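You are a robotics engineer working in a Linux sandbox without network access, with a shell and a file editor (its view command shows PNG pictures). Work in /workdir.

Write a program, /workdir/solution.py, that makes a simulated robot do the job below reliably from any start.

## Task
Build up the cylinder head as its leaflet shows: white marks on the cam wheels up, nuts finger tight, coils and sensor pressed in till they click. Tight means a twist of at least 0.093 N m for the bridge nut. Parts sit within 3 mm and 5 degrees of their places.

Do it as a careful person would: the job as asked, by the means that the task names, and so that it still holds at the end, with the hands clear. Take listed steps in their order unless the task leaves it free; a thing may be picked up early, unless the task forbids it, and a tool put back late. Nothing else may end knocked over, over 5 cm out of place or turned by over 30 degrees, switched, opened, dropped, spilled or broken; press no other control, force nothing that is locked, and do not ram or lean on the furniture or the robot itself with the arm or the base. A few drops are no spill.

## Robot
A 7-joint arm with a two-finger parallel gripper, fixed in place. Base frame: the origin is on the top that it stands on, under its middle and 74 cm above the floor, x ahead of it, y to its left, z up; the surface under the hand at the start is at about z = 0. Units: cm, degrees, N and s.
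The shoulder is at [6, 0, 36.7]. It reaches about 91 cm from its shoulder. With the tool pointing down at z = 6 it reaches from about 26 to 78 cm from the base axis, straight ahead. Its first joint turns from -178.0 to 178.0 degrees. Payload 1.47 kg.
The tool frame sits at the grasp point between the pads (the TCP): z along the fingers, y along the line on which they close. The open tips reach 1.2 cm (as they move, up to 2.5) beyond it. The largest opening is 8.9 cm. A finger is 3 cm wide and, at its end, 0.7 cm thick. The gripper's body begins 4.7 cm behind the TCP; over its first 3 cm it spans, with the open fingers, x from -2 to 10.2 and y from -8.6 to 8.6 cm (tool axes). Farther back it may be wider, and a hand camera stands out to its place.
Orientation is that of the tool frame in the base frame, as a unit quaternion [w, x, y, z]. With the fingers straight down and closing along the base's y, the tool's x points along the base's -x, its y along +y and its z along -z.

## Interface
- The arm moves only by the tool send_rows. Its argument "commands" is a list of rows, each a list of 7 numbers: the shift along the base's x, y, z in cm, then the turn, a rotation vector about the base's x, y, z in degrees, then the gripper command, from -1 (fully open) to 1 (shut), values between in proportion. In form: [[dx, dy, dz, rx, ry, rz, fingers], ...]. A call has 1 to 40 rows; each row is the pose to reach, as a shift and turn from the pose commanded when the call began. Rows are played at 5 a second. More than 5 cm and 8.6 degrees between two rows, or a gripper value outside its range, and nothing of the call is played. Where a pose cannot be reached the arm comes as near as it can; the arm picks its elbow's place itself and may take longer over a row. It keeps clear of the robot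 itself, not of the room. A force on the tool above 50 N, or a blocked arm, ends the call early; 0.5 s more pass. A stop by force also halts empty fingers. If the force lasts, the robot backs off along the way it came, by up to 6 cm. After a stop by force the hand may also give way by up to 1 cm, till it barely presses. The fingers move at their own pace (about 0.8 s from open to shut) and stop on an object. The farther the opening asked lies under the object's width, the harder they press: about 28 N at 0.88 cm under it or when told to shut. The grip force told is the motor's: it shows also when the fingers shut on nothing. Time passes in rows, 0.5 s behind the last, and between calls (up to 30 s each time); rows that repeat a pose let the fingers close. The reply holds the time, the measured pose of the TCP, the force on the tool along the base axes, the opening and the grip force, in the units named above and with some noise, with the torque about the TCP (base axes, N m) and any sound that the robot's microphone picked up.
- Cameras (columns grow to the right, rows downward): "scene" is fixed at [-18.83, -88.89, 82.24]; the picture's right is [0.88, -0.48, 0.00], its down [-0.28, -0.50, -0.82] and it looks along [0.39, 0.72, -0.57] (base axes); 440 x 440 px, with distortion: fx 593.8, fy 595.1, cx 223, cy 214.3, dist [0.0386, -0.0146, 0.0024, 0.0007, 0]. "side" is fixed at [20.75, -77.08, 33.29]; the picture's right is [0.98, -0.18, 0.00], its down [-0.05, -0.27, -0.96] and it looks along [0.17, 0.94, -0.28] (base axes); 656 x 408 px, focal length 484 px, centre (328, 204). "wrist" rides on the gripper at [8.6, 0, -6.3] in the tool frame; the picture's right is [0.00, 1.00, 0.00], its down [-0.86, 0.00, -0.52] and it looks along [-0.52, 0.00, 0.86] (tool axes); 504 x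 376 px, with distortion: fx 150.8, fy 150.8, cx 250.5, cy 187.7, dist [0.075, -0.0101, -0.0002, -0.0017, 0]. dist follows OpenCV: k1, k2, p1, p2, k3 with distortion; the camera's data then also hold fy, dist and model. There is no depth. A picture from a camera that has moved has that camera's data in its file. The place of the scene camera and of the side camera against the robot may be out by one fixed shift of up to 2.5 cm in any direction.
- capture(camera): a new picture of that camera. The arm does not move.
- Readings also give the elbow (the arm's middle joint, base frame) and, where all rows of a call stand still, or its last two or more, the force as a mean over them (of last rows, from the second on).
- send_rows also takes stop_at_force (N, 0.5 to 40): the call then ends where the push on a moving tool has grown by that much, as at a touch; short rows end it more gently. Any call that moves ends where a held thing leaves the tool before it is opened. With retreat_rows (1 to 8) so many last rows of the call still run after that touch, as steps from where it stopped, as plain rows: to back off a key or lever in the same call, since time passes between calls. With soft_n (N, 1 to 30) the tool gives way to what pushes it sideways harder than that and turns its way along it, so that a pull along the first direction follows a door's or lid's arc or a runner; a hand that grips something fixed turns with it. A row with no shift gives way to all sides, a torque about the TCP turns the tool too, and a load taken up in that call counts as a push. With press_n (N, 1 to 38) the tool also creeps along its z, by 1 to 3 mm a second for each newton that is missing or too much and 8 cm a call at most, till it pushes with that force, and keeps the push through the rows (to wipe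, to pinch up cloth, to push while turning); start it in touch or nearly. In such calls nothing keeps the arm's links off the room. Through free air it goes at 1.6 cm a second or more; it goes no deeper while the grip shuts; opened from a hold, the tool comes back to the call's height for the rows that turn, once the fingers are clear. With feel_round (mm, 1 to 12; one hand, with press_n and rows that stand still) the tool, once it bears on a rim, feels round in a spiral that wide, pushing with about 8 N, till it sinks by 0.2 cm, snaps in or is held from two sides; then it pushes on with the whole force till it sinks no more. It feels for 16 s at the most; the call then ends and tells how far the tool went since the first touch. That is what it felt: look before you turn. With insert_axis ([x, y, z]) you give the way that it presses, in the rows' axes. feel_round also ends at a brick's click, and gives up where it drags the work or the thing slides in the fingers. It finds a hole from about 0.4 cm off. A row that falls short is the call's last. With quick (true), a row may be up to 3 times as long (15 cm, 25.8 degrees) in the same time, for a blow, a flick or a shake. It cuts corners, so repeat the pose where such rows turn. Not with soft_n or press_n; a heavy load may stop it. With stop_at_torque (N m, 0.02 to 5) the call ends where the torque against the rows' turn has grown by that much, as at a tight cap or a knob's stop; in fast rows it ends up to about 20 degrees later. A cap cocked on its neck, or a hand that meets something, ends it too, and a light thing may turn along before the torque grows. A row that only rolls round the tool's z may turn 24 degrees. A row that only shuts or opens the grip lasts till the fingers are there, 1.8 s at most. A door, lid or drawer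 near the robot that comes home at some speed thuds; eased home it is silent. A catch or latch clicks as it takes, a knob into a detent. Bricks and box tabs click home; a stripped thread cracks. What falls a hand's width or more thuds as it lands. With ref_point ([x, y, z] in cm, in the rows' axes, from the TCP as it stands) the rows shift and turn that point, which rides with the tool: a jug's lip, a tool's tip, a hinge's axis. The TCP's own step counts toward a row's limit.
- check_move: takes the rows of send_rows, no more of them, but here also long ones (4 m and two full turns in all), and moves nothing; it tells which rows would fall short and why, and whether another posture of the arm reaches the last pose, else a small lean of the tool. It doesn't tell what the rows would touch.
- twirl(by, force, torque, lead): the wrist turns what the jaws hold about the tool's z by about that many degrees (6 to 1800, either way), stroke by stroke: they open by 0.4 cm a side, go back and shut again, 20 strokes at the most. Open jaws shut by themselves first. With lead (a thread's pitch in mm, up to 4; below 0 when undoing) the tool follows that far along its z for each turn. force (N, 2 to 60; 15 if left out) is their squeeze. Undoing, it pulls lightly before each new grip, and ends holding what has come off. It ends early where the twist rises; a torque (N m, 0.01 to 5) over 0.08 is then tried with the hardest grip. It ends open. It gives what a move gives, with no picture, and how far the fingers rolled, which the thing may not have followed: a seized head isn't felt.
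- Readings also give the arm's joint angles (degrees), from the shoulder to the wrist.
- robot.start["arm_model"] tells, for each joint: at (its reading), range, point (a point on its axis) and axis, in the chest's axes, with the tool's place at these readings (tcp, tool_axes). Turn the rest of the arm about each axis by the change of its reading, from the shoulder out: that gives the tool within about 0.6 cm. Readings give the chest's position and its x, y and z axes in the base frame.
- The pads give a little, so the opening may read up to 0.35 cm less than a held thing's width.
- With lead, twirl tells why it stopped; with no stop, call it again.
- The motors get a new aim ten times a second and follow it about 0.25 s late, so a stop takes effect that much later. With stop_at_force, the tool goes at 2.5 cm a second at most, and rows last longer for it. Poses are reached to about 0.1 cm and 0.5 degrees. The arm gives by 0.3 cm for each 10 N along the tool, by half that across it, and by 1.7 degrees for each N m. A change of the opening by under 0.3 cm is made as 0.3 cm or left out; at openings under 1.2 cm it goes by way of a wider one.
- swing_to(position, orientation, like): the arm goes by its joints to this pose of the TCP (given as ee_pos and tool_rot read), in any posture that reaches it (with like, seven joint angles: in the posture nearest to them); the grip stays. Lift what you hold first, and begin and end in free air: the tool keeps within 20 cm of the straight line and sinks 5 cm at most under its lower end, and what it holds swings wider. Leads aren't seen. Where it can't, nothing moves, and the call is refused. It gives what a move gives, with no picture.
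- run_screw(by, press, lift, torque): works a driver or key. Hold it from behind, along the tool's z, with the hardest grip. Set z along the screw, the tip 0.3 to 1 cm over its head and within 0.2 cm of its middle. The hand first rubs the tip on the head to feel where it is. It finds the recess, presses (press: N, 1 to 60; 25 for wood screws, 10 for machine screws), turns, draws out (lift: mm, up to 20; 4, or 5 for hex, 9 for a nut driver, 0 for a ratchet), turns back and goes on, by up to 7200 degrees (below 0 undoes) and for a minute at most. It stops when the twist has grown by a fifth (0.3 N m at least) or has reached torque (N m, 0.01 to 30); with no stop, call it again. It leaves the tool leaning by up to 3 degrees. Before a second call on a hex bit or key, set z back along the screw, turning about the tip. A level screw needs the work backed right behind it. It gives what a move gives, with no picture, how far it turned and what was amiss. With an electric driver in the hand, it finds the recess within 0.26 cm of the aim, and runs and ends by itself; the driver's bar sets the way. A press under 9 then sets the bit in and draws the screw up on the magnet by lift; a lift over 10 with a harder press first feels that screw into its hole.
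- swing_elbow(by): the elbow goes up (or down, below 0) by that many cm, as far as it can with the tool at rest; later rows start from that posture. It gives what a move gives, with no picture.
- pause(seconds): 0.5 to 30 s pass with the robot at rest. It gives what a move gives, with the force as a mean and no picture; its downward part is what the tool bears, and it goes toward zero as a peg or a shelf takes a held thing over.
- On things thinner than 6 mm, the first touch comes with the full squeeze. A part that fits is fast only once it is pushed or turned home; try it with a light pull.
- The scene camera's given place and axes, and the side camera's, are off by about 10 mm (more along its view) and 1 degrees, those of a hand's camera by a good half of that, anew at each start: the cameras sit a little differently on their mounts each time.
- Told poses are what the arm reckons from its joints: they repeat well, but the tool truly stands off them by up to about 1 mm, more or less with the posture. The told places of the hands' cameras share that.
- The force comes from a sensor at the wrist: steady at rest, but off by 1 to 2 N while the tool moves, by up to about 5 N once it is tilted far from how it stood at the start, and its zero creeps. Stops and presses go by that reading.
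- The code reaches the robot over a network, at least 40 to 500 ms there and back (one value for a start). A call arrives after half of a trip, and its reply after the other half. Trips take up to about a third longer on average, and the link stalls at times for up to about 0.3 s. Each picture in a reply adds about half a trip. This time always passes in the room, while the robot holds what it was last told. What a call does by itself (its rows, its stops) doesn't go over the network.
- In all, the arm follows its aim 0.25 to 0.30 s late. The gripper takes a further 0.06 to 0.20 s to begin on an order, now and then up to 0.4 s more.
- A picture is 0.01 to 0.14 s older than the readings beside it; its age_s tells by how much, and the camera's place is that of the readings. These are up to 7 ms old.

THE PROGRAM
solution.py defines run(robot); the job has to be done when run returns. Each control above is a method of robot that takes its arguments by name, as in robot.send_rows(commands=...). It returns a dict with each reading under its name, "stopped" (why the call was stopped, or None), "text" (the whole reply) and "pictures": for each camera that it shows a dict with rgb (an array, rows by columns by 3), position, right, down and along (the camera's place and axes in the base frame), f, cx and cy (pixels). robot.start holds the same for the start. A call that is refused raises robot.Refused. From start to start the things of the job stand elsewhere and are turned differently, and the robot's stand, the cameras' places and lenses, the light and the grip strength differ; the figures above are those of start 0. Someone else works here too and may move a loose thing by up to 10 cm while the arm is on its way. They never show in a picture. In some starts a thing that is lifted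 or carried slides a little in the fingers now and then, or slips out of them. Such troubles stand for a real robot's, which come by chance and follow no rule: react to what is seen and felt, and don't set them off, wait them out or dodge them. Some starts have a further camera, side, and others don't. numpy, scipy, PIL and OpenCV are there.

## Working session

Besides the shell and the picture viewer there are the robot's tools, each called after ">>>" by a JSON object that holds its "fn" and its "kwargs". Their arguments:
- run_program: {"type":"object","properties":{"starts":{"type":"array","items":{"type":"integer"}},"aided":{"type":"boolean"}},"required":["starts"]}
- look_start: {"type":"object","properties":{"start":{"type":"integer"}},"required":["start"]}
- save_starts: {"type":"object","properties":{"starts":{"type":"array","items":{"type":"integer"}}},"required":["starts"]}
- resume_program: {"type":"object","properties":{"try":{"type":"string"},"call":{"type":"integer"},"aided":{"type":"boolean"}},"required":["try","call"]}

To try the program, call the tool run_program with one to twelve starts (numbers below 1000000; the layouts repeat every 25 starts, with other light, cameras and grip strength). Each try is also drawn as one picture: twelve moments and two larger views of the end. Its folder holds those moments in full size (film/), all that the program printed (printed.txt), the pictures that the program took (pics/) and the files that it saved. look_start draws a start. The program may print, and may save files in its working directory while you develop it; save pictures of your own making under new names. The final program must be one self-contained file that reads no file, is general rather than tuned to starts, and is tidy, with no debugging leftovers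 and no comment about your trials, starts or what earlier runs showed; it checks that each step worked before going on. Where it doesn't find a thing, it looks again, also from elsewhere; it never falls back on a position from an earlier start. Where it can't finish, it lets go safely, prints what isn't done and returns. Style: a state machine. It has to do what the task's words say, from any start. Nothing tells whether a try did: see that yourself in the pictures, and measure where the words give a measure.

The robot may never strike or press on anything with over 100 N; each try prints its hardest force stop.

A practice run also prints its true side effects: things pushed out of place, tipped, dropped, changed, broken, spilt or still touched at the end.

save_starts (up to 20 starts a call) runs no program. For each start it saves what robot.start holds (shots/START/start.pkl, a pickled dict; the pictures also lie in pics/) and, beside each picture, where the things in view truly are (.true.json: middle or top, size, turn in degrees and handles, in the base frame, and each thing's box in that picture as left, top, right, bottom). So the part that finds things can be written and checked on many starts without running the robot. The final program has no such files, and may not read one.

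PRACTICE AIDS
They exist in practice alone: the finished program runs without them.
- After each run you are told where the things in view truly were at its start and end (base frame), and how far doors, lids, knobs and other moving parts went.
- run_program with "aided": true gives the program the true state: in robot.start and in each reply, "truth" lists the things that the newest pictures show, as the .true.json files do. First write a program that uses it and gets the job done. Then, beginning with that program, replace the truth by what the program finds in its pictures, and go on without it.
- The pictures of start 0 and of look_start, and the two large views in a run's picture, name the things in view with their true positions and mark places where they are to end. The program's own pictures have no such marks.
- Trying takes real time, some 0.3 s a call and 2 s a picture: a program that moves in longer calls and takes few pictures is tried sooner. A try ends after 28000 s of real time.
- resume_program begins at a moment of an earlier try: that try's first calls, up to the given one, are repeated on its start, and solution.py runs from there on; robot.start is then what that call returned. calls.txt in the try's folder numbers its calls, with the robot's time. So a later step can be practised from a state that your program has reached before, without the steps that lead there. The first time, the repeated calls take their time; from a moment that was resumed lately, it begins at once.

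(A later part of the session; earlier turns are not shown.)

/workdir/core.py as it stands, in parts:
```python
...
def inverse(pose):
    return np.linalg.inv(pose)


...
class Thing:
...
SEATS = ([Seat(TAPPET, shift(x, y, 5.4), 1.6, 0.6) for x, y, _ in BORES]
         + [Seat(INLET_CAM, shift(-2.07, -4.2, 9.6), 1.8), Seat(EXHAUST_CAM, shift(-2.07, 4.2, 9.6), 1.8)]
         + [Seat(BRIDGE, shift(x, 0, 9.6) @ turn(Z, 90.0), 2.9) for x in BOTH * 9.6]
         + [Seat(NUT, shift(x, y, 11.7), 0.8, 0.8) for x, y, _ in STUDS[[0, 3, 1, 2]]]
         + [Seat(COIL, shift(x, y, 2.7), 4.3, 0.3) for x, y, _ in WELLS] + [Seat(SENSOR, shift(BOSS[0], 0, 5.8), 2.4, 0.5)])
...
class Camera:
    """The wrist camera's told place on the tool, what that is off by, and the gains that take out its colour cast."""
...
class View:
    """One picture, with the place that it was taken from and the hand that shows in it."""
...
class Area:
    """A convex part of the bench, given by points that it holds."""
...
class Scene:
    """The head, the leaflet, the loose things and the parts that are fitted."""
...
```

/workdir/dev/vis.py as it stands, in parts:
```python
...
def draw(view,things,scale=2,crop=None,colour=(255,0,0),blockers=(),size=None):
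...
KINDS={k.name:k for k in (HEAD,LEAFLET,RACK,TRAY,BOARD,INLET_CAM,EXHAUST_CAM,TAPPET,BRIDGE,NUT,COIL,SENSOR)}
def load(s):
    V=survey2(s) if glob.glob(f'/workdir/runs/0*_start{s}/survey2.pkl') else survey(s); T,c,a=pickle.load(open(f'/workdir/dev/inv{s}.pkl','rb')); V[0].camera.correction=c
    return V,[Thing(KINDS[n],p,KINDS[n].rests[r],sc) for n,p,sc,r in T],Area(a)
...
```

```bash
cd /workdir && cat src/80_job.py dev/log.py dev/vis.py build.sh
```

```text
# ---------------------------------------------------------------------------------------------------------
# The job
# ---------------------------------------------------------------------------------------------------------

NUT_TORQUE, NUT_PITCH = 0.125, 1.25
TRIES_PER_SEAT = 12


class State(Enum):
    SURVEY = auto()      # find the head and everything else, and measure the camera's mounting
    CHOOSE = auto()      # decide on the next step
    SEARCH = auto()      # look for things that are not where they were
    DRAG = auto()        # draw a part out to where it can be gripped
    PICK = auto()        # grip a part and lift it
    CARRY = auto()       # take it over its seat or over a free spot
    SET_DOWN = auto()    # put it on the bench to grip it anew
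    INSERT = auto()      # lower it into its seat
    TIGHTEN = auto()     # run a nut down and tighten it
    PRESS = auto()       # press a part home with the finger tips
    CHECK = auto()       # see that the part sits as it should
    RECOVER = auto()     # get clear after a setback
    FINISH = auto()      # clear the hand and report
    DONE = auto()


class Job:
    def __init__(self, robot):
        self.arm, self.scene = Arm(robot), None
        self.seat = self.plan = self.way = self.grip = self.lost_at = None
        self.staged, self.setbacks, self.misfits, self.search_views = [], 0, 0, []

    def run(self, state=State.SURVEY):
        while state is not State.DONE:
            log_state(self, state)
            try:
                state = getattr(self, state.name.lower())()
            except Setback as setback:
                print(f"{state.name.lower()}: {setback}")
                self.setbacks += 1
                state = State.RECOVER if self.setbacks <= TRIES_PER_SEAT else State.FINISH

    # ----- looking round -----

    def visit(self, stops, obstacles):
        views = []
        for joints in tour(self.arm.joints, stops):
            try:
                self.arm.swing(joints, obstacles)
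            except Setback:
                if self.arm.stopped:
                    raise
                continue
            views.append(self.arm.look())
        return views

    def look_over(self, area, known, most):
        """New views of an area of the bench, chosen to add most to the known ones."""
        blockers, points = STAND + self.scene.solids(*self.scene.loose), area.spots(3.5) + 1.5 * Z
        points = points[(clearance(points[:, None], 0.0, blockers) > 0) & (length(points - SHOULDER * X) < 88)]
        azimuth, radius = product(np.arange(-135.0, 136, 15), [30.0, 42, 54, 64])
        places = apply(turn(Z, azimuth) @ shift(radius, 0, 22), 0 * X) + SHOULDER * X
        places = places[length(places[:, None, :2] - points[:, :2]).min(1) < 16]
        obstacles = self.scene.swing_obstacles() + [box((-150, 150), (-150, 150), (-5, 15))]
        choices = viewpoints(places, np.arange(0, 360, 60), obstacles)
        return self.visit(covering_postures(choices, points, blockers, known, most), obstacles)

    def look_at_head(self):
        obstacles, stops = self.scene.obstacles() + [box((-150, 150), (-150, 150), (-5, 14.5))], []
        for yaw, side, height in zip(np.arange(0.0, 360, 45), [6, 6, -6, -6] * 2, [18.5, 24] * 4):
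            places = apply(shift(*self.scene.head.pose[:3, 3]) @ turn(Z, yaw), lattice([-5, -9, -1], [side, 0, -side], height))
            stops += list(viewpoints(places, [yaw], obstacles)[:1])
        return self.visit(stops, obstacles)

    def survey(self):
        arm, unknown = self.arm, [box((-150, 150), (-150, 150), (-5, 28))]
        arm.go(moved(arm.pose, max(35 - arm.pose[2, 3], 0) * Z))
        azimuths = np.arange(-105.0, 106, 30) + 10 * self.setbacks
        tools = moved(turn(Z, azimuths) @ shift(43, 0, 34) @ turn(Z, -90.0 + 60 * self.setbacks) @ POINTING_DOWN, SHOULDER * X)
        joints, costs = best_postures(tools, unknown)
        views = self.visit(sorted(joints[np.isfinite(costs)], key=lambda q: q[0] + q[2]), unknown)
        arm.camera.balance(views)
        evidence = Evidence(views, list(STAND))
        area = bench_area(evidence)
        leaflets = find(LEAFLET, evidence, area)
        evidence.cover([solid for leaflet in leaflets for solid in leaflet.solids])
        heads = find(HEAD, evidence, area)
        if not heads or not leaflets:
            raise Setback("the head or its leaflet was not found")
        scene = self.scene = Scene(heads[0], leaflets[0], area)
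        views += self.look_at_head()
        blockers = STAND + scene.leaflet.solids
        scene.head = (find(HEAD, Evidence(views, list(blockers)), Area([scene.head.middle], 12)) or heads)[0]
        share = calibrate(scene.head, views, blockers)
        log("head", share, scene.head.pose[:2, 3], heading(scene.head.pose[:3, 0]), arm.camera.correction[:3, 3], turn_between(np.eye(4), arm.camera.correction))
        if share < 0.45:
            self.scene = None
            raise Setback("the head could not be measured")
        fit_resting(scene.leaflet, views, STAND + scene.head.solids)
        scene.area = bench_area(Evidence(views, STAND + scene.solids()))
        views += self.look_over(scene.area, views, 10)
        scene.find_missing(views, scene.area)
        log_scene(self, views)
        self.search_views = views
        return State.CHOOSE

    def search(self):
        scene, spots = self.scene, self.scene.area.spots(2.0)
        near = spots[length(spots - self.lost_at * [1, 1, 0]) < 17] if self.lost_at is not None else spots[:0]
        area = Area(near, 1.0) if len(near) > 8 else scene.area
        self.arm.set_fingers(FULL_GAP)
        if area is scene.area:
            self.setbacks += 3
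            views = self.look_over(area, self.search_views, 14)
            self.search_views = self.search_views + views
        else:
            views = self.look_over(area, [], 5)
        self.lost_at = None
        scene.forget_moved(views)
        scene.find_missing(views, area)
        log_scene(self, views)
        return State.CHOOSE if self.setbacks <= TRIES_PER_SEAT else State.FINISH

    def confirm(self, thing, views):
        """Measures a part that is about to be touched, and sees that the things round it are still there."""
        scene = self.scene
        solids = STAND + scene.solids(thing)
        log_before = thing.middle
        edges = fit_resting(thing, views, solids, 1.2) or 0.0
        log("  confirm", edges, presence(thing, views[-1:], solids), thing.middle, thing.middle - log_before)
        if edges < 0.3 or presence(thing, views[-1:], solids) < 0.5:
            scene.loose.remove(thing)
            self.lost_at = thing.middle
            raise Setback(f"the {thing.kind.name} is not where it was")
        for other in scene.forget_moved(views[-1:], thing):
            self.lost_at = other.middle
            raise Setback(f"the {other.kind.name} is not where it was")

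    # ----- deciding -----

    def choose(self):
        self.seat = next((seat for seat in SEATS if seat not in self.scene.fitted), None)
        if self.seat is None:
            return State.FINISH
        if self.lost_at is not None or not self.scene.parts(self.seat.kind):
            return State.SEARCH
        self.plan = plan_for(self.scene, self.seat, self.staged)
        if self.plan is None:
            thing = self.scene.parts(self.seat.kind)[0]
            self.scene.loose.remove(thing)
            self.lost_at, self.setbacks = thing.middle, self.setbacks + 2
            raise Setback(f"no way was found to take the {thing.kind.name} to its seat")
        log_plan(self)
        return State.PICK if isinstance(self.plan, Transfer) else State.DRAG

    # ----- handling parts -----

    def arrive(self, lane, tool, load=NO_LOAD):
        """Swings to the top of a lane; tells whether the arm can go down it to the tool pose."""
        self.arm.swing(lane.joints, self.scene.swing_obstacles(), load)
        return self.arm.reaches([*lane.stops[::-1], tool])

    def approach(self, thing, lane, tool):
        """Goes down the lane to just short of a part; returns the tool pose that suits where the part is seen to be."""
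        held_as, views = inverse(thing.pose) @ tool, [self.arm.look()]
        self.confirm(thing, views)
        tool, planned = thing.pose @ held_as, tool
        if length(tool[:3, 3] - planned[:3, 3]) > 1.0:
            raise Setback(f"the {thing.kind.name} lies differently")
        self.arm.descend(*lane.stops[-2::-1], moved(tool, 3.0 * unit(lane.stops[0][:3, 3] - planned[:3, 3])))
        views.append(self.arm.look())
        self.confirm(thing, views)
        return thing.pose @ held_as

    def drag(self):
        arm, touch = self.arm, self.plan
        arm.set_fingers(0.0)
        if not self.arrive(touch.lane, touch.tool):
            raise Setback(f"the {touch.thing.kind.name} is out of reach")
        tool = self.approach(touch.thing, touch.lane, touch.tool)
        arm.descend(tool)
        if not arm.feel(moved(tool, -1.0 * Z), force=3, step=0.1):
            raise Setback(f"the {touch.thing.kind.name} was not felt")
        log("  touch", arm.pose[:3, 3] - tool[:3, 3], arm.force)
        arm.line(moved(arm.pose, touch.offset), step=0.3, press_n=6, insert_axis=[0, 0, -1])
        log("  dragged", arm.pose[:3, 3] - tool[:3, 3], arm.force, arm.stopped)
        arm.trail = touch.way_out.stops[::-1]
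        arm.retreat()
        self.scene.loose.remove(touch.thing)
        self.lost_at, self.setbacks = touch.thing.middle, self.setbacks + 1
        return State.SEARCH

    def pick(self):
        arm, plan, thing = self.arm, self.plan, self.plan.thing
        plan.grip.cost += 0.5
        while True:
            way = plan.start.way(plan.grip)
            if way is None:
                raise Setback(f"the {thing.kind.name} is out of reach")
            arm.set_fingers(way.opening)
            if self.arrive(way.empty, way.tool):
                break
            plan.start.reject(plan.grip)
        tool = self.approach(thing, way.empty, way.tool)
        tool = moved(tool, max(0.1 - hand_room(tool, way.opening, [BENCH]), 0) * Z)
        arm.align(moved(tool, arm.pose[:3, 3] - way.tool[:3, 3] - 1.0 * unit(arm.pose[:3, 3] - way.tool[:3, 3])))
        if arm.feel(tool, force=4, step=0.25):
            if length(arm.pose[:3, 3] - tool[:3, 3]) > 0.35:
                raise Setback(f"the fingers met something beside the {thing.kind.name}")
            arm.go(moved(arm.pose, 0.12 * Z))
        arm.set_fingers(0.0)
        log("  shut", arm.gap, plan.grip.width, arm.pose[:3, 3] - tool[:3, 3], arm.force)
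        if abs(arm.gap + 0.05 - plan.grip.width) > 0.4:
            arm.set_fingers(way.opening)
            self.scene.loose.remove(thing)
            self.lost_at = thing.middle
            raise Setback(f"the fingers did not shut on the {thing.kind.name}")
        plan.grip.cost -= 0.5
        self.grip = replace(plan.grip, tool=inverse(thing.pose @ inverse(plan.start.pose) @ way.part) @ arm.pose)
        self.scene.loose.remove(thing)
        self.misfits, carried_by = 0, arm.pose[:3, 3] - way.tool[:3, 3]
        log_hand(self, arm.look(), "ref")
        arm.trail = [moved(stop, carried_by * [1, 1, 0]) for stop in way.loaded.stops[::-1]]
        arm.retreat()
        return State.CARRY

    def measure_grip(self, view):
        """Brings the held part's pose in the fingers up to date."""
        kind = self.plan.thing.kind
        if self.arm.gap < self.grip.width - 0.8:
            raise Setback(f"the {kind.name} slipped out")
        held = Thing(kind, view.tool @ inverse(self.grip.tool))
        frame = view.tool @ shift(z=tip_reach(self.grip.width) - 0.8)
        log_hand(self, view, "now")
        edges = fit_edges(held, [view], [0.4, 0.08, 0.4, 1.0, 4.0, 0.5], frame) or 0.0
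        if edges > 0.3:
            self.grip = replace(self.grip, tool=inverse(held.pose) @ view.tool)

    def carry(self):
        arm, plan, thing = self.arm, self.plan, self.plan.thing
        self.measure_grip(arm.look())
        error = inverse(plan.grip.tool) @ self.grip.tool
        if length(error[:3, 3]) > 0.4 or length(turn_between(np.eye(4), error)) > 5:
            plan.grip = replace(self.grip, fits=can_fit(thing.kind, self.grip.tool))
        for _ in range(6):
            if not plan.end.way(plan.grip) or not plan.staging and (not plan.grip.fits or self.misfits > 2):
                thing.pose = arm.pose @ inverse(self.grip.tool)
                detour = staged_transfer(self.scene, thing, None, [plan.grip], None)
                if detour is None:
                    break
                plan.end, plan.staging = detour.end, True
            self.way = plan.end.way(plan.grip)
            if self.arrive(self.way.loaded, self.way.tool, load_of(thing.kind, self.grip)):
                return State.SET_DOWN if plan.staging else State.INSERT
            plan.end.reject(plan.grip)
        raise Setback(f"no place was found for the {thing.kind.name}")

    def let_go(self):
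        """Opens the fingers and leaves by the empty hand's lane."""
        arm = self.arm
        self.plan.thing.pose, self.grip = arm.pose @ inverse(self.grip.tool), None
        off = (arm.pose[:3, 3] - self.way.tool[:3, 3]) * [1, 1, 0]
        arm.trail = [moved(stop, off) for stop in self.way.empty.stops[::-1]]
        arm.set_fingers(self.way.opening)

    def set_down(self):
        arm, way, thing = self.arm, self.way, self.plan.thing
        arm.descend(*[moved(stop, 1.0 * Z) for stop in way.loaded.stops[-2::-1]])
        self.measure_grip(arm.look())
        goal = way.part @ self.grip.tool
        goal = moved(goal, max(-0.3 - hand_room(goal, way.opening, [BENCH]), 0) * Z)
        if arm.feel(moved(goal, 0.8 * Z), moved(goal, -0.4 * Z), force=3, step=0.12) and arm.pose[2, 3] > goal[2, 3] + 0.9:
            self.plan.end.ways[self.plan.grip], self.lost_at = None, way.part[:3, 3]
            raise Setback("the spot for setting the part down is taken")
        log("  down", arm.pose[:3, 3] - goal[:3, 3], arm.stopped)
        self.let_go()
        thing.pose, thing.rest = way.part, thing.kind.rests[0]
        self.scene.loose.append(thing)
        self.staged.append(thing)
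        self.setbacks += 1
        arm.retreat()
        return State.CHOOSE

    def insert(self):
        arm, way, seat, scene = self.arm, self.way, self.seat, self.scene
        self.misfits += 1
        arm.descend(*way.loaded.stops[-2::-1])
        view = arm.look()
        self.measure_grip(view)
        head, held = Thing(HEAD, scene.head.pose), placed(seat.kind.solids, view.tool @ inverse(self.grip.tool))
        edges = fit_edges(head, [view], [0.25, 0.25, 0, 0, 0, 0.3], shift(*way.part[:3, 3]), STAND + scene.solids(scene.head) + held)
        correction = head.pose @ inverse(scene.head.pose) if (edges or 0.0) > 0.3 else np.eye(4)
        goal = correction @ way.part @ self.grip.tool
        log("  head", edges, (correction @ way.part - way.part)[:2, 3], heading(correction[:3, 0]))
        arm.align(moved(goal, (seat.entry - seat.release + 0.5) * Z))

        def height():
            return arm.pose[2, 3] - goal[2, 3]

        touched = arm.feel(moved(goal, (0.0 if seat.kind is TAPPET else -0.5) * Z), force=4, step=0.15)
        log("  lowered", touched, height(), arm.force, arm.gap)
        for options in ({}, {"feel_round": 5}):
            if height() > 0.35 and arm.gap > self.grip.width - 0.8:
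                arm.stand(6, press_n=8, insert_axis=[0, 0, -1], **options)
                log("  pressed", options, height(), arm.pose[:2, 3] - goal[:2, 3], arm.force, arm.stopped)
        if height() > 0.35 or arm.gap < self.grip.width - 0.8 or not touched and seat.kind is not TAPPET:
            arm.trail.append(moved(arm.pose, 2.0 * Z))
            raise Setback(f"the {seat.kind.name} did not go in")
        if seat.kind is NUT:
            return State.TIGHTEN
        self.let_go()
        self.plan.thing.pose = scene.head.pose @ seat.pose
        scene.fitted[seat] = self.plan.thing
        arm.retreat()
        return State.PRESS if seat.kind in (COIL, SENSOR) else State.CHECK

    def tighten(self):
        arm, start = self.arm, self.arm.pose
        for _ in range(8):
            arm.call("twirl", by=720, lead=NUT_PITCH, torque=NUT_TORQUE)
            log("  twirl", arm.pose[:3, 3] - start[:3, 3], arm.joints, arm.gap, arm.text[arm.text.find("mean force"):].replace("\n", " "))
            if arm.stopped:
                break
        tight = "twist" in (arm.stopped or "")
        self.let_go()
        self.plan.thing.pose = self.scene.head.pose @ self.seat.pose
        self.scene.fitted[self.seat] = self.plan.thing
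        arm.retreat()
        if not tight:
            raise Setback("the nut did not get tight")
        return State.CHECK

    def press(self):
        arm, thing = self.arm, self.scene.fitted[self.seat]
        top = apply(thing.pose, (max(solid.pose[2, 3] + solid.half[2] for solid in thing.kind.solids) + self.seat.release) * Z)
        arm.set_fingers(0.0)
        for touch in itertools.islice(touches(self.scene, thing, top[None], [0 * X]), 5):
            if self.arrive(touch.lane, touch.tool):
                break
        else:
            raise Setback(f"the {thing.kind.name} is out of reach")
        arm.descend(*touch.lane.stops[-2::-1], moved(touch.tool, 0.8 * Z))
        arm.feel(moved(touch.tool, -1.5 * Z), force=3, step=0.1)
        log("  top", arm.pose[2, 3] - touch.tool[2, 3], arm.force)
        for force in (18, 32, None):
            arm.line(moved(arm.pose, -2.2 * Z), step=0.1, **({"stop_at_force": force} if force else {}))
            log("  push", force, arm.pose[:3, 3] - touch.tool[:3, 3], arm.force, arm.text[arm.text.find("chest axes"):].split("\n")[1:])
            if "snap" in arm.text:
                break
        arm.retreat()
        return State.CHECK

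    def check(self):
        scene, thing = self.scene, self.scene.fitted[self.seat]
        seen, view = Thing(thing.kind, thing.pose), self.arm.look()
        edges = fit_edges(seen, [view], [0.1, 0.1, 0.6, 0, 0, 0], None, STAND + scene.solids(thing))
        log("  check", edges, seen.middle - thing.middle)
        self.setbacks, self.staged = 0, []
        return State.CHOOSE

    def recover(self):
        arm = self.arm
        if self.grip and arm.gap < self.grip.width - 0.8:
            self.grip, self.lost_at = None, arm.pose[:3, 3]
        arm.retreat()
        return State.SURVEY if self.scene is None else State.CARRY if self.grip else State.CHOOSE

    def finish(self):
        left = [seat.kind.name for seat in SEATS if not self.scene or seat not in self.scene.fitted]
        print("Not fitted: " + ", ".join(left) if left else "The cylinder head is built up.")
        return State.DONE


def run(robot):
    Job(robot).run()


import pickle, time, os, copy
def fmt(a):
    if isinstance(a,np.ndarray): return '['+' '.join(f'{x:.2f}' if abs(x)<20 else f'{x:.1f}' for x in a.ravel())+']'
    return f'{a:.2f}' if isinstance(a,(float,np.floating)) else str(a)
def log(*a): print(*map(fmt,a),flush=True)
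class Counting:
    def __init__(s,robot): s.r=robot; s.n=0; s.t=0; s.pics=0; s.Refused=robot.Refused; s.start=robot.start; s.last=robot.start
    def __getattr__(s,name):
        def f(**kw):
            s.n+=1; r=getattr(s.r,name)(**kw); s.t=r.get('time_s',s.t)
            if 'ee_pos' in r: s.last=r
            if 'heard' in r.get('text',''): print('   ',[l for l in r['text'].split('\n') if 'heard' in l],name)
            if name=='check_move' and r.get('would fall short'): print('    check_move:',r['text'][:260].replace('\n',' '))
            return r
        return f
def pack(v): return dict(rgb=v.rgb,told=v.told,focal=v.focal,centre=v.centre,lens=v.lens,gap=v.gap)
_init=View.__init__
def _view(s,picture,camera,gap): _init(s,picture,camera,gap); s.gap=gap
View.__init__=_view
def things_of(sc): 
    f=lambda t:(t.kind.name,t.pose,t.score,t.kind.rests.index(t.rest) if t.rest else 0)
    return dict(head=f(sc.head),leaflet=f(sc.leaflet),loose=[f(t) for t in sc.loose],fitted={SEATS.index(s):f(t) for s,t in sc.fitted.items()},area=sc.area.hull.points[sc.area.hull.vertices])
def snapshot(job,**more):
    c=job.arm.camera; return dict(scene=things_of(job.scene),mount=c.mount,correction=c.correction,gains=c.gains,opening=job.arm.opening,**more)
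def log_state(job,state):
    r=job.arm.robot; print(f'{state.name} #{r.n} t{r.t:.0f} cpu{time.process_time():.0f}',flush=True)
    if state is State.CHOOSE: pickle.dump(snapshot(job,lost=job.lost_at),open(f'state{r.n}.pkl','wb'))
def log_scene(job,views):
    sc=job.scene; print('  scene',len(views),' '.join(f"{k.name[:3]}:{min([t.score for t in sc.parts(k)]+[1]):.2f}"+(f'(-{sc.missing(k)})' if sc.missing(k) else '') for k in STOCK))
    pickle.dump(snapshot(job,views=[pack(v) for v in views]),open(f'views{job.arm.robot.n}.pkl','wb'))
def log_plan(job):
    p=job.plan; lean=lambda T:round(angle_between(T[:3,2],-Z))
    if isinstance(p,Touch): log('  plan drag',p.thing.kind.name,p.thing.middle,p.offset,lean(p.tool)); return
    log('  plan',SEATS.index(job.seat),p.thing.kind.name,p.thing.middle,'STAGE' if p.staging else '',p.cost,'w',p.grip.width,'lean',lean(p.start.way(p.grip).tool),lean(p.end.way(p.grip).tool))
def log_hand(job,view,tag):
    kind=job.plan.thing.kind; frame=view.tool@shift(z=tip_reach(job.grip.width)-0.8); out=[]; prior=view.tool@inverse(job.grip.tool)
    for reach in ([0.4,0.08,0,0,0,0],[0.4,0.08,0.4,1,4,.5]):
        h=Thing(kind,prior); e=fit_edges(h,[view],reach,frame); d=inverse(frame)@h.pose@inverse(prior)@frame
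        out+=[e,d[:3,3]]+([turn_between(np.eye(4),d)] if reach[2] else [])
    log('  hand',tag,*out)
    pickle.dump(snapshot(job,view=pack(view),kind=kind.name,grip=job.grip.tool,width=job.grip.width),open(f'hand{job.arm.robot.n}.pkl','wb'))
ALL={k.name:k for k in (HEAD,LEAFLET,*STOCK)}
def restore(D):
    f=lambda n,p,sc,r:Thing(ALL[n],p,ALL[n].rests[r],sc); S=D['scene']; area=Area(S['area']); area.inset=1.0
    sc=Scene(f(*S['head']),f(*S['leaflet']),area); sc.loose=[f(*t) for t in S['loose']]; sc.fitted={SEATS[k]:f(*t) for k,t in S['fitted'].items()}
    return sc,Camera(D['mount'],D['correction'],D['gains'])
RESUME=None
def run(robot):
    robot=Counting(robot)
    if RESUME is None: return Job(robot).run()
    D=pickle.load(open(RESUME,'rb')); robot.n=int(RESUME.split('state')[-1][:-4])
    robot.start=dict(robot.r.pause(seconds=.5)); robot.start['pictures']=robot.r.capture(camera='wrist')['pictures']; robot.n+=2
    job=Job(robot); job.scene,job.arm.camera=restore(D); job.arm.opening=D['opening']; job.lost_at=D['lost']
    job.run(State.CHOOSE)
import sys,pickle,time,json,glob
sys.path.insert(0,'/workdir'); sys.path.insert(0,'/workdir/dev')
from core import *
import core
from geo import sheet, pk
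np.set_printoptions(linewidth=200,suppress=True,precision=2)
def draw(view,things,scale=2,crop=None,colour=(255,0,0),blockers=(),size=None):
    pts=[]
    for t in things:
        sh=t.kind; eye=apply(inverse(t.pose),view.eye)
        P=np.concatenate([s.edges(eye,0.55*sh.grain)[0] for s in sh.outlines]); P=P[~hidden(eye,P,[s.grown(-.02) for s in sh.solids])]
        P=apply(t.pose,P); P=P[view.sees(P,blockers)]; pts.append(view.pixels(view.local(P)))
    uv=np.concatenate(pts) if pts else np.zeros((0,2)); im=view.rgb; o=np.zeros(2)
    if crop is not None and len(uv):
        mid=(uv.min(0)+uv.max(0))/2; h=int(max(np.ptp(uv,axis=0).max()/2+crop,16)); o=np.round(mid-h).astype(int)
        im=cv2.copyMakeBorder(im,400,400,400,400,0)[o[1]+400:o[1]+400+2*h,o[0]+400:o[0]+400+2*h]
        if size: scale=size/(2*h)
    elif crop is not None: return np.zeros((size or 50,size or 50,3),np.uint8)
    im=np.ascontiguousarray(cv2.resize(im,None,fx=scale,fy=scale,interpolation=cv2.INTER_CUBIC))
    for p in (uv-o+.5)*scale-.5: cv2.circle(im,(int(round(p[0]*4)),int(round(p[1]*4))),4,colour,-1,cv2.LINE_AA,2)
    return im
def truth(s):
    T={}
    for f in sorted(glob.glob(f'/workdir/shots/{s%25}/pics/*.true.json')):
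        for t in json.load(open(f))['things']: T[(t['name'],tuple(t['centre']))]=t
    return list(T.values())

def survey(s):
    f=glob.glob(f'/workdir/runs/0*_start{s}/survey.pkl')[0]; cam=Camera(CAMERA_MOUNT)
    st=pickle.load(open(f'/workdir/shots/{s}/start.pkl','rb'))
    w,x,y,z=st['tool_rot']; T=shift(*st['ee_pos']); T[:3,:3]=Rotation.from_quat([x,y,z,w]).as_matrix()
    cam.mount=inverse(T)@camera_pose(st['pictures']['wrist'])
    V=[View(p,cam,8.9) for p in pickle.load(open(f,'rb'))]; cam.balance(V); return V
PAL=np.array([(90,50,20),(255,220,0),(130,130,130),(-50,-50,0),(-80,-80,60),(125,125,125),(255,0,0),(0,200,255),(0,255,0),(255,120,255)])/255
def false(v): return np.clip(np.einsum('chw,ck->hwk',np.array([v.colours[c] for c in Colour],float),PAL),0,255).astype(np.uint8)
KINDS={k.name:k for k in (HEAD,LEAFLET,RACK,TRAY,BOARD,INLET_CAM,EXHAUST_CAM,TAPPET,BRIDGE,NUT,COIL,SENSOR)}
def load(s):
    V=survey2(s) if glob.glob(f'/workdir/runs/0*_start{s}/survey2.pkl') else survey(s); T,c,a=pickle.load(open(f'/workdir/dev/inv{s}.pkl','rb')); V[0].camera.correction=c
    return V,[Thing(KINDS[n],p,KINDS[n].rests[r],sc) for n,p,sc,r in T],Area(a)
def mosaic(V,things,area=None,res=.18,z=1.5,marks=(),lim=None):
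    lo,hi=(area.hull.min_bound-3,area.hull.max_bound+3) if lim is None else map(np.array,lim)
    xs=np.arange(hi[0],lo[0],-res); ys=np.arange(hi[1],lo[1],-res); P=lattice(xs,ys,z)
    best=np.zeros(len(P)); im=np.zeros((len(P),3)); big=STAND[:1]+STAND[3:]+[t.solids[0] for t in things if t.kind is LEAFLET]
    for v in V:
        d=P-v.eye; w=(-d[:,2]/length(d))**2/length(d); uv=v.pixels(v.local(P)); ok=v.inside(uv); c,r=(uv*ok[:,None]).astype(int).T
        w=w*ok*(length(d)<v.depths(v.hand+big)[r//2,c//2]); m=w>best; best[m]=w[m]
        g=110/np.median(v.rgb[...,1][v.colours[Colour.BENCH]>200]) if (v.colours[Colour.BENCH]>200).any() else 1
        im[m]=sample(v.rgb,uv[m])*g
    im=np.ascontiguousarray(np.clip(im,0,255).reshape(len(xs),len(ys),3).astype(np.uint8))
    px=lambda p:np.stack([(hi[1]-p[...,1])/res,(hi[0]-p[...,0])/res],-1).astype(np.int32)
    if area is not None: cv2.polylines(im,[px(area.hull.points[area.hull.vertices])],True,(0,255,0),1)
    for t in things:
        B=t.kind.balls; pts=(apply(t.pose,B[:,:3])[:,None]+ring(1,0,12)*(B[:,3,None,None]+.3)).reshape(-1,3)
        cv2.polylines(im,[cv2.convexHull(px(pts))],True,(0,255,255),1); cv2.putText(im,f'{t.kind.name[0]}{t.score*100:.0f}',tuple(px(t.middle)+[8,0]),0,.36,(255,255,0),1)
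    for m in marks: cv2.drawMarker(im,tuple(px(np.array(m))),(255,0,0),1,7,1)
    return im
def views_from(D):
    cam=Camera(D['mount']); V=[]
    for d in D['views']:
        p=dict(rgb=d['rgb'],position=d['told'][:3,3],right=d['told'][:3,0],down=d['told'][:3,1],along=d['told'][:3,2],f=d['focal'][0],fy=d['focal'][1],cx=d['centre'][0],cy=d['centre'][1],dist=d['lens'])
        V.append(View(p,cam,d.get('gap',8.9)))
    cam.balance(V[:8]); return V
def survey2(s): return views_from(pickle.load(open(sorted(glob.glob(f'/workdir/runs/0*_start{s}/survey2.pkl'))[-1],'rb')))
def head_truth(s):
    h=[t for t in truth(s) if t['name']=='cylinder head'][0]; return shift(*h['centre'][:2],0)@turn(Z,h['yaw'])@shift(-1.7)
#!/bin/bash
# build.sh [extra dev file]  -> solution.py
cd /workdir; cat src/*.py > core.py; cat core.py $@ > solution.py; python3 -m py_compile solution.py && wc -l solution.py
```

```bash
cd /workdir && ls runs/016_start0 | head -50 && grep -v "^[A-Z_]* #" runs/016_start0/printed.txt | cut -c1-220 | head -90
```

```text
calls.txt
film
film.png
hand105.pkl
hand110.pkl
hand117.pkl
hand148.pkl
hand153.pkl
hand159.pkl
hand192.pkl
hand197.pkl
hand204.pkl
hand236.pkl
hand241.pkl
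hand248.pkl
hand281.pkl
hand286.pkl
hand293.pkl
hand325.pkl
hand330.pkl
hand336.pkl
hand370.pkl
hand375.pkl
hand382.pkl
hand415.pkl
hand420.pkl
hand426.pkl
hand460.pkl
hand465.pkl
hand472.pkl
hand503.pkl
hand508.pkl
hand515.pkl
hand546.pkl
hand551.pkl
hand557.pkl
hand588.pkl
hand593.pkl
hand600.pkl
hand633.pkl
hand638.pkl
hand644.pkl
hand679.pkl
hand684.pkl
hand690.pkl
hand909.pkl
hand914.pkl
hand921.pkl
pics
printed.txt
head 0.77 [28.0 19.99] -90.02 [0.00 0.02 -0.29] [-0.85 -0.20 -0.04]
  scene 26 tap:0.83 coi:0.81 cam:0.66 inl:0.76 exh:0.76 sen:0.76 coi:0.64 bri:0.85 tap:0.84 nut:0.85
  plan 0 tappet [28.0 -31.2 1.30]  1.24 w 2.80 lean 0 0
  confirm 0.96 1.00 [28.0 -31.1 1.30] [0.01 0.07 0.00]
  confirm 0.80 1.00 [28.0 -31.1 1.30] [-0.02 -0.02 0.00]
  shut 2.81 2.80 [0.02 -0.03 -0.01] [0.70 0.20 0.20]
  hand ref 0.76 [-0.21 -0.01 -0.00] 0.80 [-0.07 0.00 -0.07] [0.08 -2.53 0.01]
  hand now 0.87 [-0.19 -0.01 0.00] 0.87 [-0.13 -0.00 -0.01] [0.15 -2.18 0.01]
  hand now 0.83 [-0.07 -0.01 0.00] 0.85 [-0.05 -0.01 0.01] [-0.03 1.54 -0.00]
  head 0.58 [0.07 -0.17] 0.05
  lowered False 0.06 [-2.10 1.00 0.40] 2.81
  check 0.83 [0.01 -0.04 0.05]
  plan 1 tappet [43.1 1.35 1.30]  1.23 w 2.80 lean 0 0
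  confirm 0.97 1.00 [43.1 1.36 1.30] [0.00 0.01 0.00]
  confirm 0.97 1.00 [43.1 1.31 1.30] [0.01 -0.05 0.00]
  shut 2.81 2.80 [0.08 0.01 -0.08] [0.60 -0.10 0.40]
  hand ref 0.95 [-0.05 0.07 0.00] 0.97 [-0.13 0.07 0.07] [0.52 -1.35 0.00]
  hand now 0.89 [-0.07 0.06 0.00] 0.90 [-0.12 0.06 0.04] [0.30 -0.49 -0.00]
  hand now 0.66 [0.02 0.01 -0.00] 0.66 [0.03 0.01 -0.02] [0.14 -0.31 -0.00]
  head 0.58 [-0.03 -0.20] -0.27
  lowered True 0.70 [0.50 -0.80 -0.80] 2.81
  pressed {} -0.15 [0.02 0.03] [-1.90 -3.30 8.50] None
  check 0.87 [-0.05 -0.04 0.00]
  plan 2 tappet [22.3 -32.4 1.30]  1.26 w 2.80 lean 0 0
  confirm 0.95 1.00 [22.3 -32.4 1.30] [0.01 0.05 0.00]
  confirm 0.89 1.00 [22.2 -32.4 1.30] [-0.04 0.01 0.00]
  shut 2.81 2.80 [-0.00 0.10 0.01] [0.90 -0.50 0.30]
  hand ref 0.83 [-0.18 -0.06 0.00] 0.87 [-0.19 -0.04 0.04] [0.07 -2.27 0.01]
  hand now 0.89 [-0.17 -0.05 -0.00] 0.94 [-0.20 -0.04 0.06] [0.10 -2.05 0.02]
  hand now 0.93 [-0.04 -0.01 0.00] 0.93 [0.02 -0.01 -0.05] [-0.08 1.47 0.00]
  head 0.61 [0.05 -0.09] 0.01
  lowered False 0.01 [-0.40 -3.20 0.50] 2.81
  check 0.86 [0.01 -0.02 0.05]
  plan 3 tappet [56.8 -5.30 1.30]  2.14 w 2.80 lean 15 15
  confirm 0.96 1.00 [56.8 -5.34 1.30] [-0.04 -0.04 0.00]
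  confirm 0.91 1.00 [56.8 -5.34 1.30] [0.01 0.00 0.00]
  shut 2.75 2.80 [-0.08 0.03 0.00] [1.10 -0.50 -0.20]
  hand ref 0.70 [-0.21 0.07 0.00] 0.72 [-0.30 0.06 0.07] [0.57 -0.75 -0.03]
  hand now 0.64 [-0.27 0.06 0.00] 0.74 [-0.23 0.05 -0.05] [0.10 -1.82 0.01]
  hand now 0.95 [-0.03 0.01 0.00] 0.96 [-0.07 0.02 0.05] [-0.17 1.32 0.01]
  head 0.57 [-0.06 -0.05] 0.12
  lowered True 0.89 [0.80 -0.70 -0.20] 2.75
  pressed {} -0.18 [-0.09 -0.04] [-2.40 -1.20 1.50] None
  check 0.64 [-0.03 -0.03 -0.15]
  plan 4 tappet [34.6 -16.01 1.30]  1.63 w 2.80 lean 0 0
  confirm 0.94 1.00 [34.7 -15.97 1.30] [0.04 0.04 0.00]
  confirm 0.83 1.00 [34.6 -15.95 1.30] [-0.03 0.02 0.00]
  shut 2.81 2.80 [0.01 0.00 0.05] [0.70 -0.40 0.00]
  hand ref 0.73 [-0.18 -0.03 -0.00] 0.80 [-0.22 -0.01 0.07] [0.37 -2.72 0.01]
  hand now 0.72 [-0.17 -0.02 -0.00] 0.81 [-0.21 -0.02 0.07] [0.39 -2.75 0.00]
  hand now 0.67 [-0.07 -0.01 -0.00] 0.71 [0.02 -0.01 -0.07] [-0.24 2.13 -0.00]
  head 0.54 [0.03 -0.03] 0.11
  lowered True 0.80 [0.20 -0.80 0.30] 2.81
  pressed {} -0.22 [-0.07 -0.12] [-0.80 -2.90 0.80] None
  check 0.84 [0.01 -0.03 0.05]
  plan 5 tappet [33.9 -4.06 1.30]  1.24 w 2.80 lean 0 0
  confirm 0.88 1.00 [33.9 -3.99 1.30] [0.01 0.07 0.00]
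  confirm 0.70 1.00 [33.9 -4.04 1.30] [-0.05 -0.05 0.00]
  shut 2.81 2.80 [-0.06 0.02 0.04] [0.50 -0.20 0.10]
  hand ref 0.93 [-0.12 -0.05 -0.00] 0.97 [-0.17 -0.05 0.04] [-0.03 -1.37 0.00]
  hand now 0.95 [-0.13 -0.05 0.00] 0.95 [-0.14 -0.04 0.00] [-0.14 -0.64 0.00]
  hand now 0.96 [0.01 0.00 0.00] 0.94 [-0.09 0.00 0.09] [0.15 -0.83 0.00]
  head 0.51 [0.03 0.01] -0.07
  lowered True 0.87 [0.70 -0.30 0.20] 2.81
  pressed {} 0.85 [0.09 0.04] [-0.80 -0.70 7.60] None
  pressed {'feel_round': 5} -0.34 [0.06 -0.20] [0.50 -0.30 1.00] stopped in row 6: it sank and bears again, or is held from two sides; the commanded pose is now the measured one
  check 0.76 [0.01 -0.01 -0.02]
  plan 6 tappet [21.6 -22.1 2.30]  2.24 w 2.80 lean 15 15
  confirm 0.73 1.00 [21.6 -22.1 2.30] [0.06 0.04 0.00]
  confirm 0.70 1.00 [21.6 -22.1 2.30] [-0.03 0.01 0.00]
  shut 2.81 2.80 [0.04 -0.00 -0.01] [0.70 -0.50 0.10]
  hand ref 0.74 [-0.11 -0.03 0.00] 0.73 [-0.23 -0.04 0.07] [0.45 -1.75 -0.03]
  hand now 0.82 [-0.14 -0.03 -0.00] 0.81 [-0.28 -0.04 0.10] [0.08 -1.70 -0.02]
  hand now 0.85 [-0.03 -0.01 0.00] 0.84 [0.05 -0.01 -0.06] [-0.24 1.43 0.01]
  head 0.53 [0.08 0.04] 0.15
  lowered True 0.99 [0.60 -0.30 0.10] 2.81
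  pressed {} 0.96 [0.05 -0.02] [-1.20 -2.30 7.20] None
  pressed {'feel_round': 5} -0.22 [-0.10 -0.27] [0.60 -0.30 -0.30] stopped in row 6: it sank and bears again, or is held from two sides; the commanded pose is now the measured one
  check 0.97 [0.02 -0.04 -0.02]
  plan 7 tappet [29.1 1.68 1.30]  1.75 w 2.80 lean 0 0
  confirm 0.95 1.00 [29.1 1.71 1.30] [0.02 0.03 0.00]
  confirm 0.85 1.00 [29.1 1.72 1.30] [0.00 0.01 0.00]
  shut 2.81 2.80 [-0.04 -0.01 0.04] [0.70 -0.10 -0.20]
  hand ref 0.77 [-0.20 0.02 0.00] 0.82 [-0.09 0.05 -0.04] [0.30 -1.91 -0.00]
  hand now 0.56 [-0.10 0.05 0.00] 0.70 [-0.11 0.04 -0.08] [-0.26 0.80 -0.00]
  hand now 0.94 [0.03 0.00 0.00] 0.94 [-0.13 -0.00 0.12] [0.18 -1.54 0.00]
  head 0.56 [0.06 -0.01] -0.00
  lowered True 0.94 [0.40 -0.30 0.10] 2.81
  pressed {} 0.94 [0.05 0.06] [-2.40 -2.00 9.00] None
  pressed {'feel_round': 5} -0.29 [-0.02 -0.18] [0.50 0.00 -0.60] stopped in row 6: it sank and bears again, or is held from two sides; the commanded pose is now the measured one
```

```bash
cd /workdir && head -30 runs/016_start0/calls.txt | cut -c1-150; wc -l runs/016_start0/calls.txt; grep "^[A-Z_]* #" runs/016_start0/printed.txt | head -8; du -sh runs; df -h . | tail -1
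```

```text
1 0.9 s send_rows
2 4.1 s swing_to
3 7.3 s swing_to
4 8.5 s pause
5 8.7 s capture
6 11.2 s swing_to
7 12.4 s pause
8 12.7 s capture
9 14.3 s swing_to
10 15.7 s pause
11 15.9 s capture
12 18.3 s swing_to
13 19.6 s pause
14 19.8 s capture
15 21.4 s swing_to
16 22.7 s pause
17 23.1 s capture
18 25.5 s swing_to
19 26.8 s pause
20 27.0 s capture
21 28.6 s swing_to
22 29.9 s pause
23 30.1 s capture
24 33.0 s swing_to
25 35.8 s swing_to
26 38.5 s swing_to
27 40.5 s swing_to
28 41.7 s pause
29 42.0 s capture
30 46.6 s swing_to
1343 runs/016_start0/calls.txt
SURVEY #0 t0 cpu0
CHOOSE #88 t135 cpu32
PICK #88 t135 cpu32
CARRY #108 t193 cpu32
INSERT #113 t199 cpu32
CHECK #127 t220 cpu32
CHOOSE #129 t221 cpu32
PICK #129 t221 cpu33
760M	runs
/dev/vda        252G  2.3G   79G   3% /
```

```bash
cd /workdir && export OMP_NUM_THREADS=1 && cat >> dev/vis.py <<'EOF'
def restore(D):
    f=lambda n,p,sc,r:Thing(KINDS[n],p,KINDS[n].rests[r],sc); S=D['scene']; area=Area(S['area']); area.inset=1.0
    sc=Scene(f(*S['head']),f(*S['leaflet']),area); sc.loose=[f(*t) for t in S['loose']]; sc.fitted={SEATS[k]:f(*t) for k,t in S['fitted'].items()}
    return sc,Camera(D['mount'],D['correction'],D['gains'])
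def unpack(d,cam):
    p=dict(rgb=d['rgb'],position=d['told'][:3,3],right=d['told'][:3,0],down=d['told'][:3,1],along=d['told'][:3,2],f=d['focal'][0],fy=d['focal'][1],cx=d['centre'][0],cy=d['centre'][1],dist=d['lens'])
    return View(p,cam,d.get('gap',8.9))
EOF
cat dev/geo.py | sed -n 1,50p | grep -n "def sheet" -A8
cat > dev/h1.py <<'EOF'
from vis import *
ims=[]
for n in (105,110,117,325,330,336,370,382):
    D=pickle.load(open(f'/workdir/runs/016_start0/hand{n}.pkl','rb')); sc,cam=restore(D); v=unpack(D['view'],cam)
    t=Thing(KINDS[D['kind']],v.tool@inverse(D['grip']))
    ims.append(draw(v,[t],crop=22,size=380))
from PIL import Image
Image.fromarray(np.vstack([np.hstack(ims[:4]),np.hstack(ims[4:])])).save('/workdir/v/h1.png')
EOF
cd dev && python3 h1.py
```

```text
24:def sheet(ims,cols,path,scale=1,labels=None):
25-    ims=[cv2.resize(i,None,fx=scale,fy=scale,interpolation=cv2.INTER_CUBIC) if scale!=1 else i for i in ims]
26-    h=max(i.shape[0] for i in ims);w=max(i.shape[1] for i in ims);rows=-(-len(ims)//cols)
27-    W=np.zeros((rows*h,cols*w,3),np.uint8)
28-    for k,i in enumerate(ims):
29-        if i.ndim==2: i=np.dstack([i]*3)
30-        i=np.ascontiguousarray(i).copy()
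31-        if labels is not None: cv2.putText(i,str(labels[k]),(3,14),0,0.5,(255,0,0),1)
32-        W[k//cols*h:k//cols*h+i.shape[0],k%cols*w:k%cols*w+i.shape[1]]=i
```

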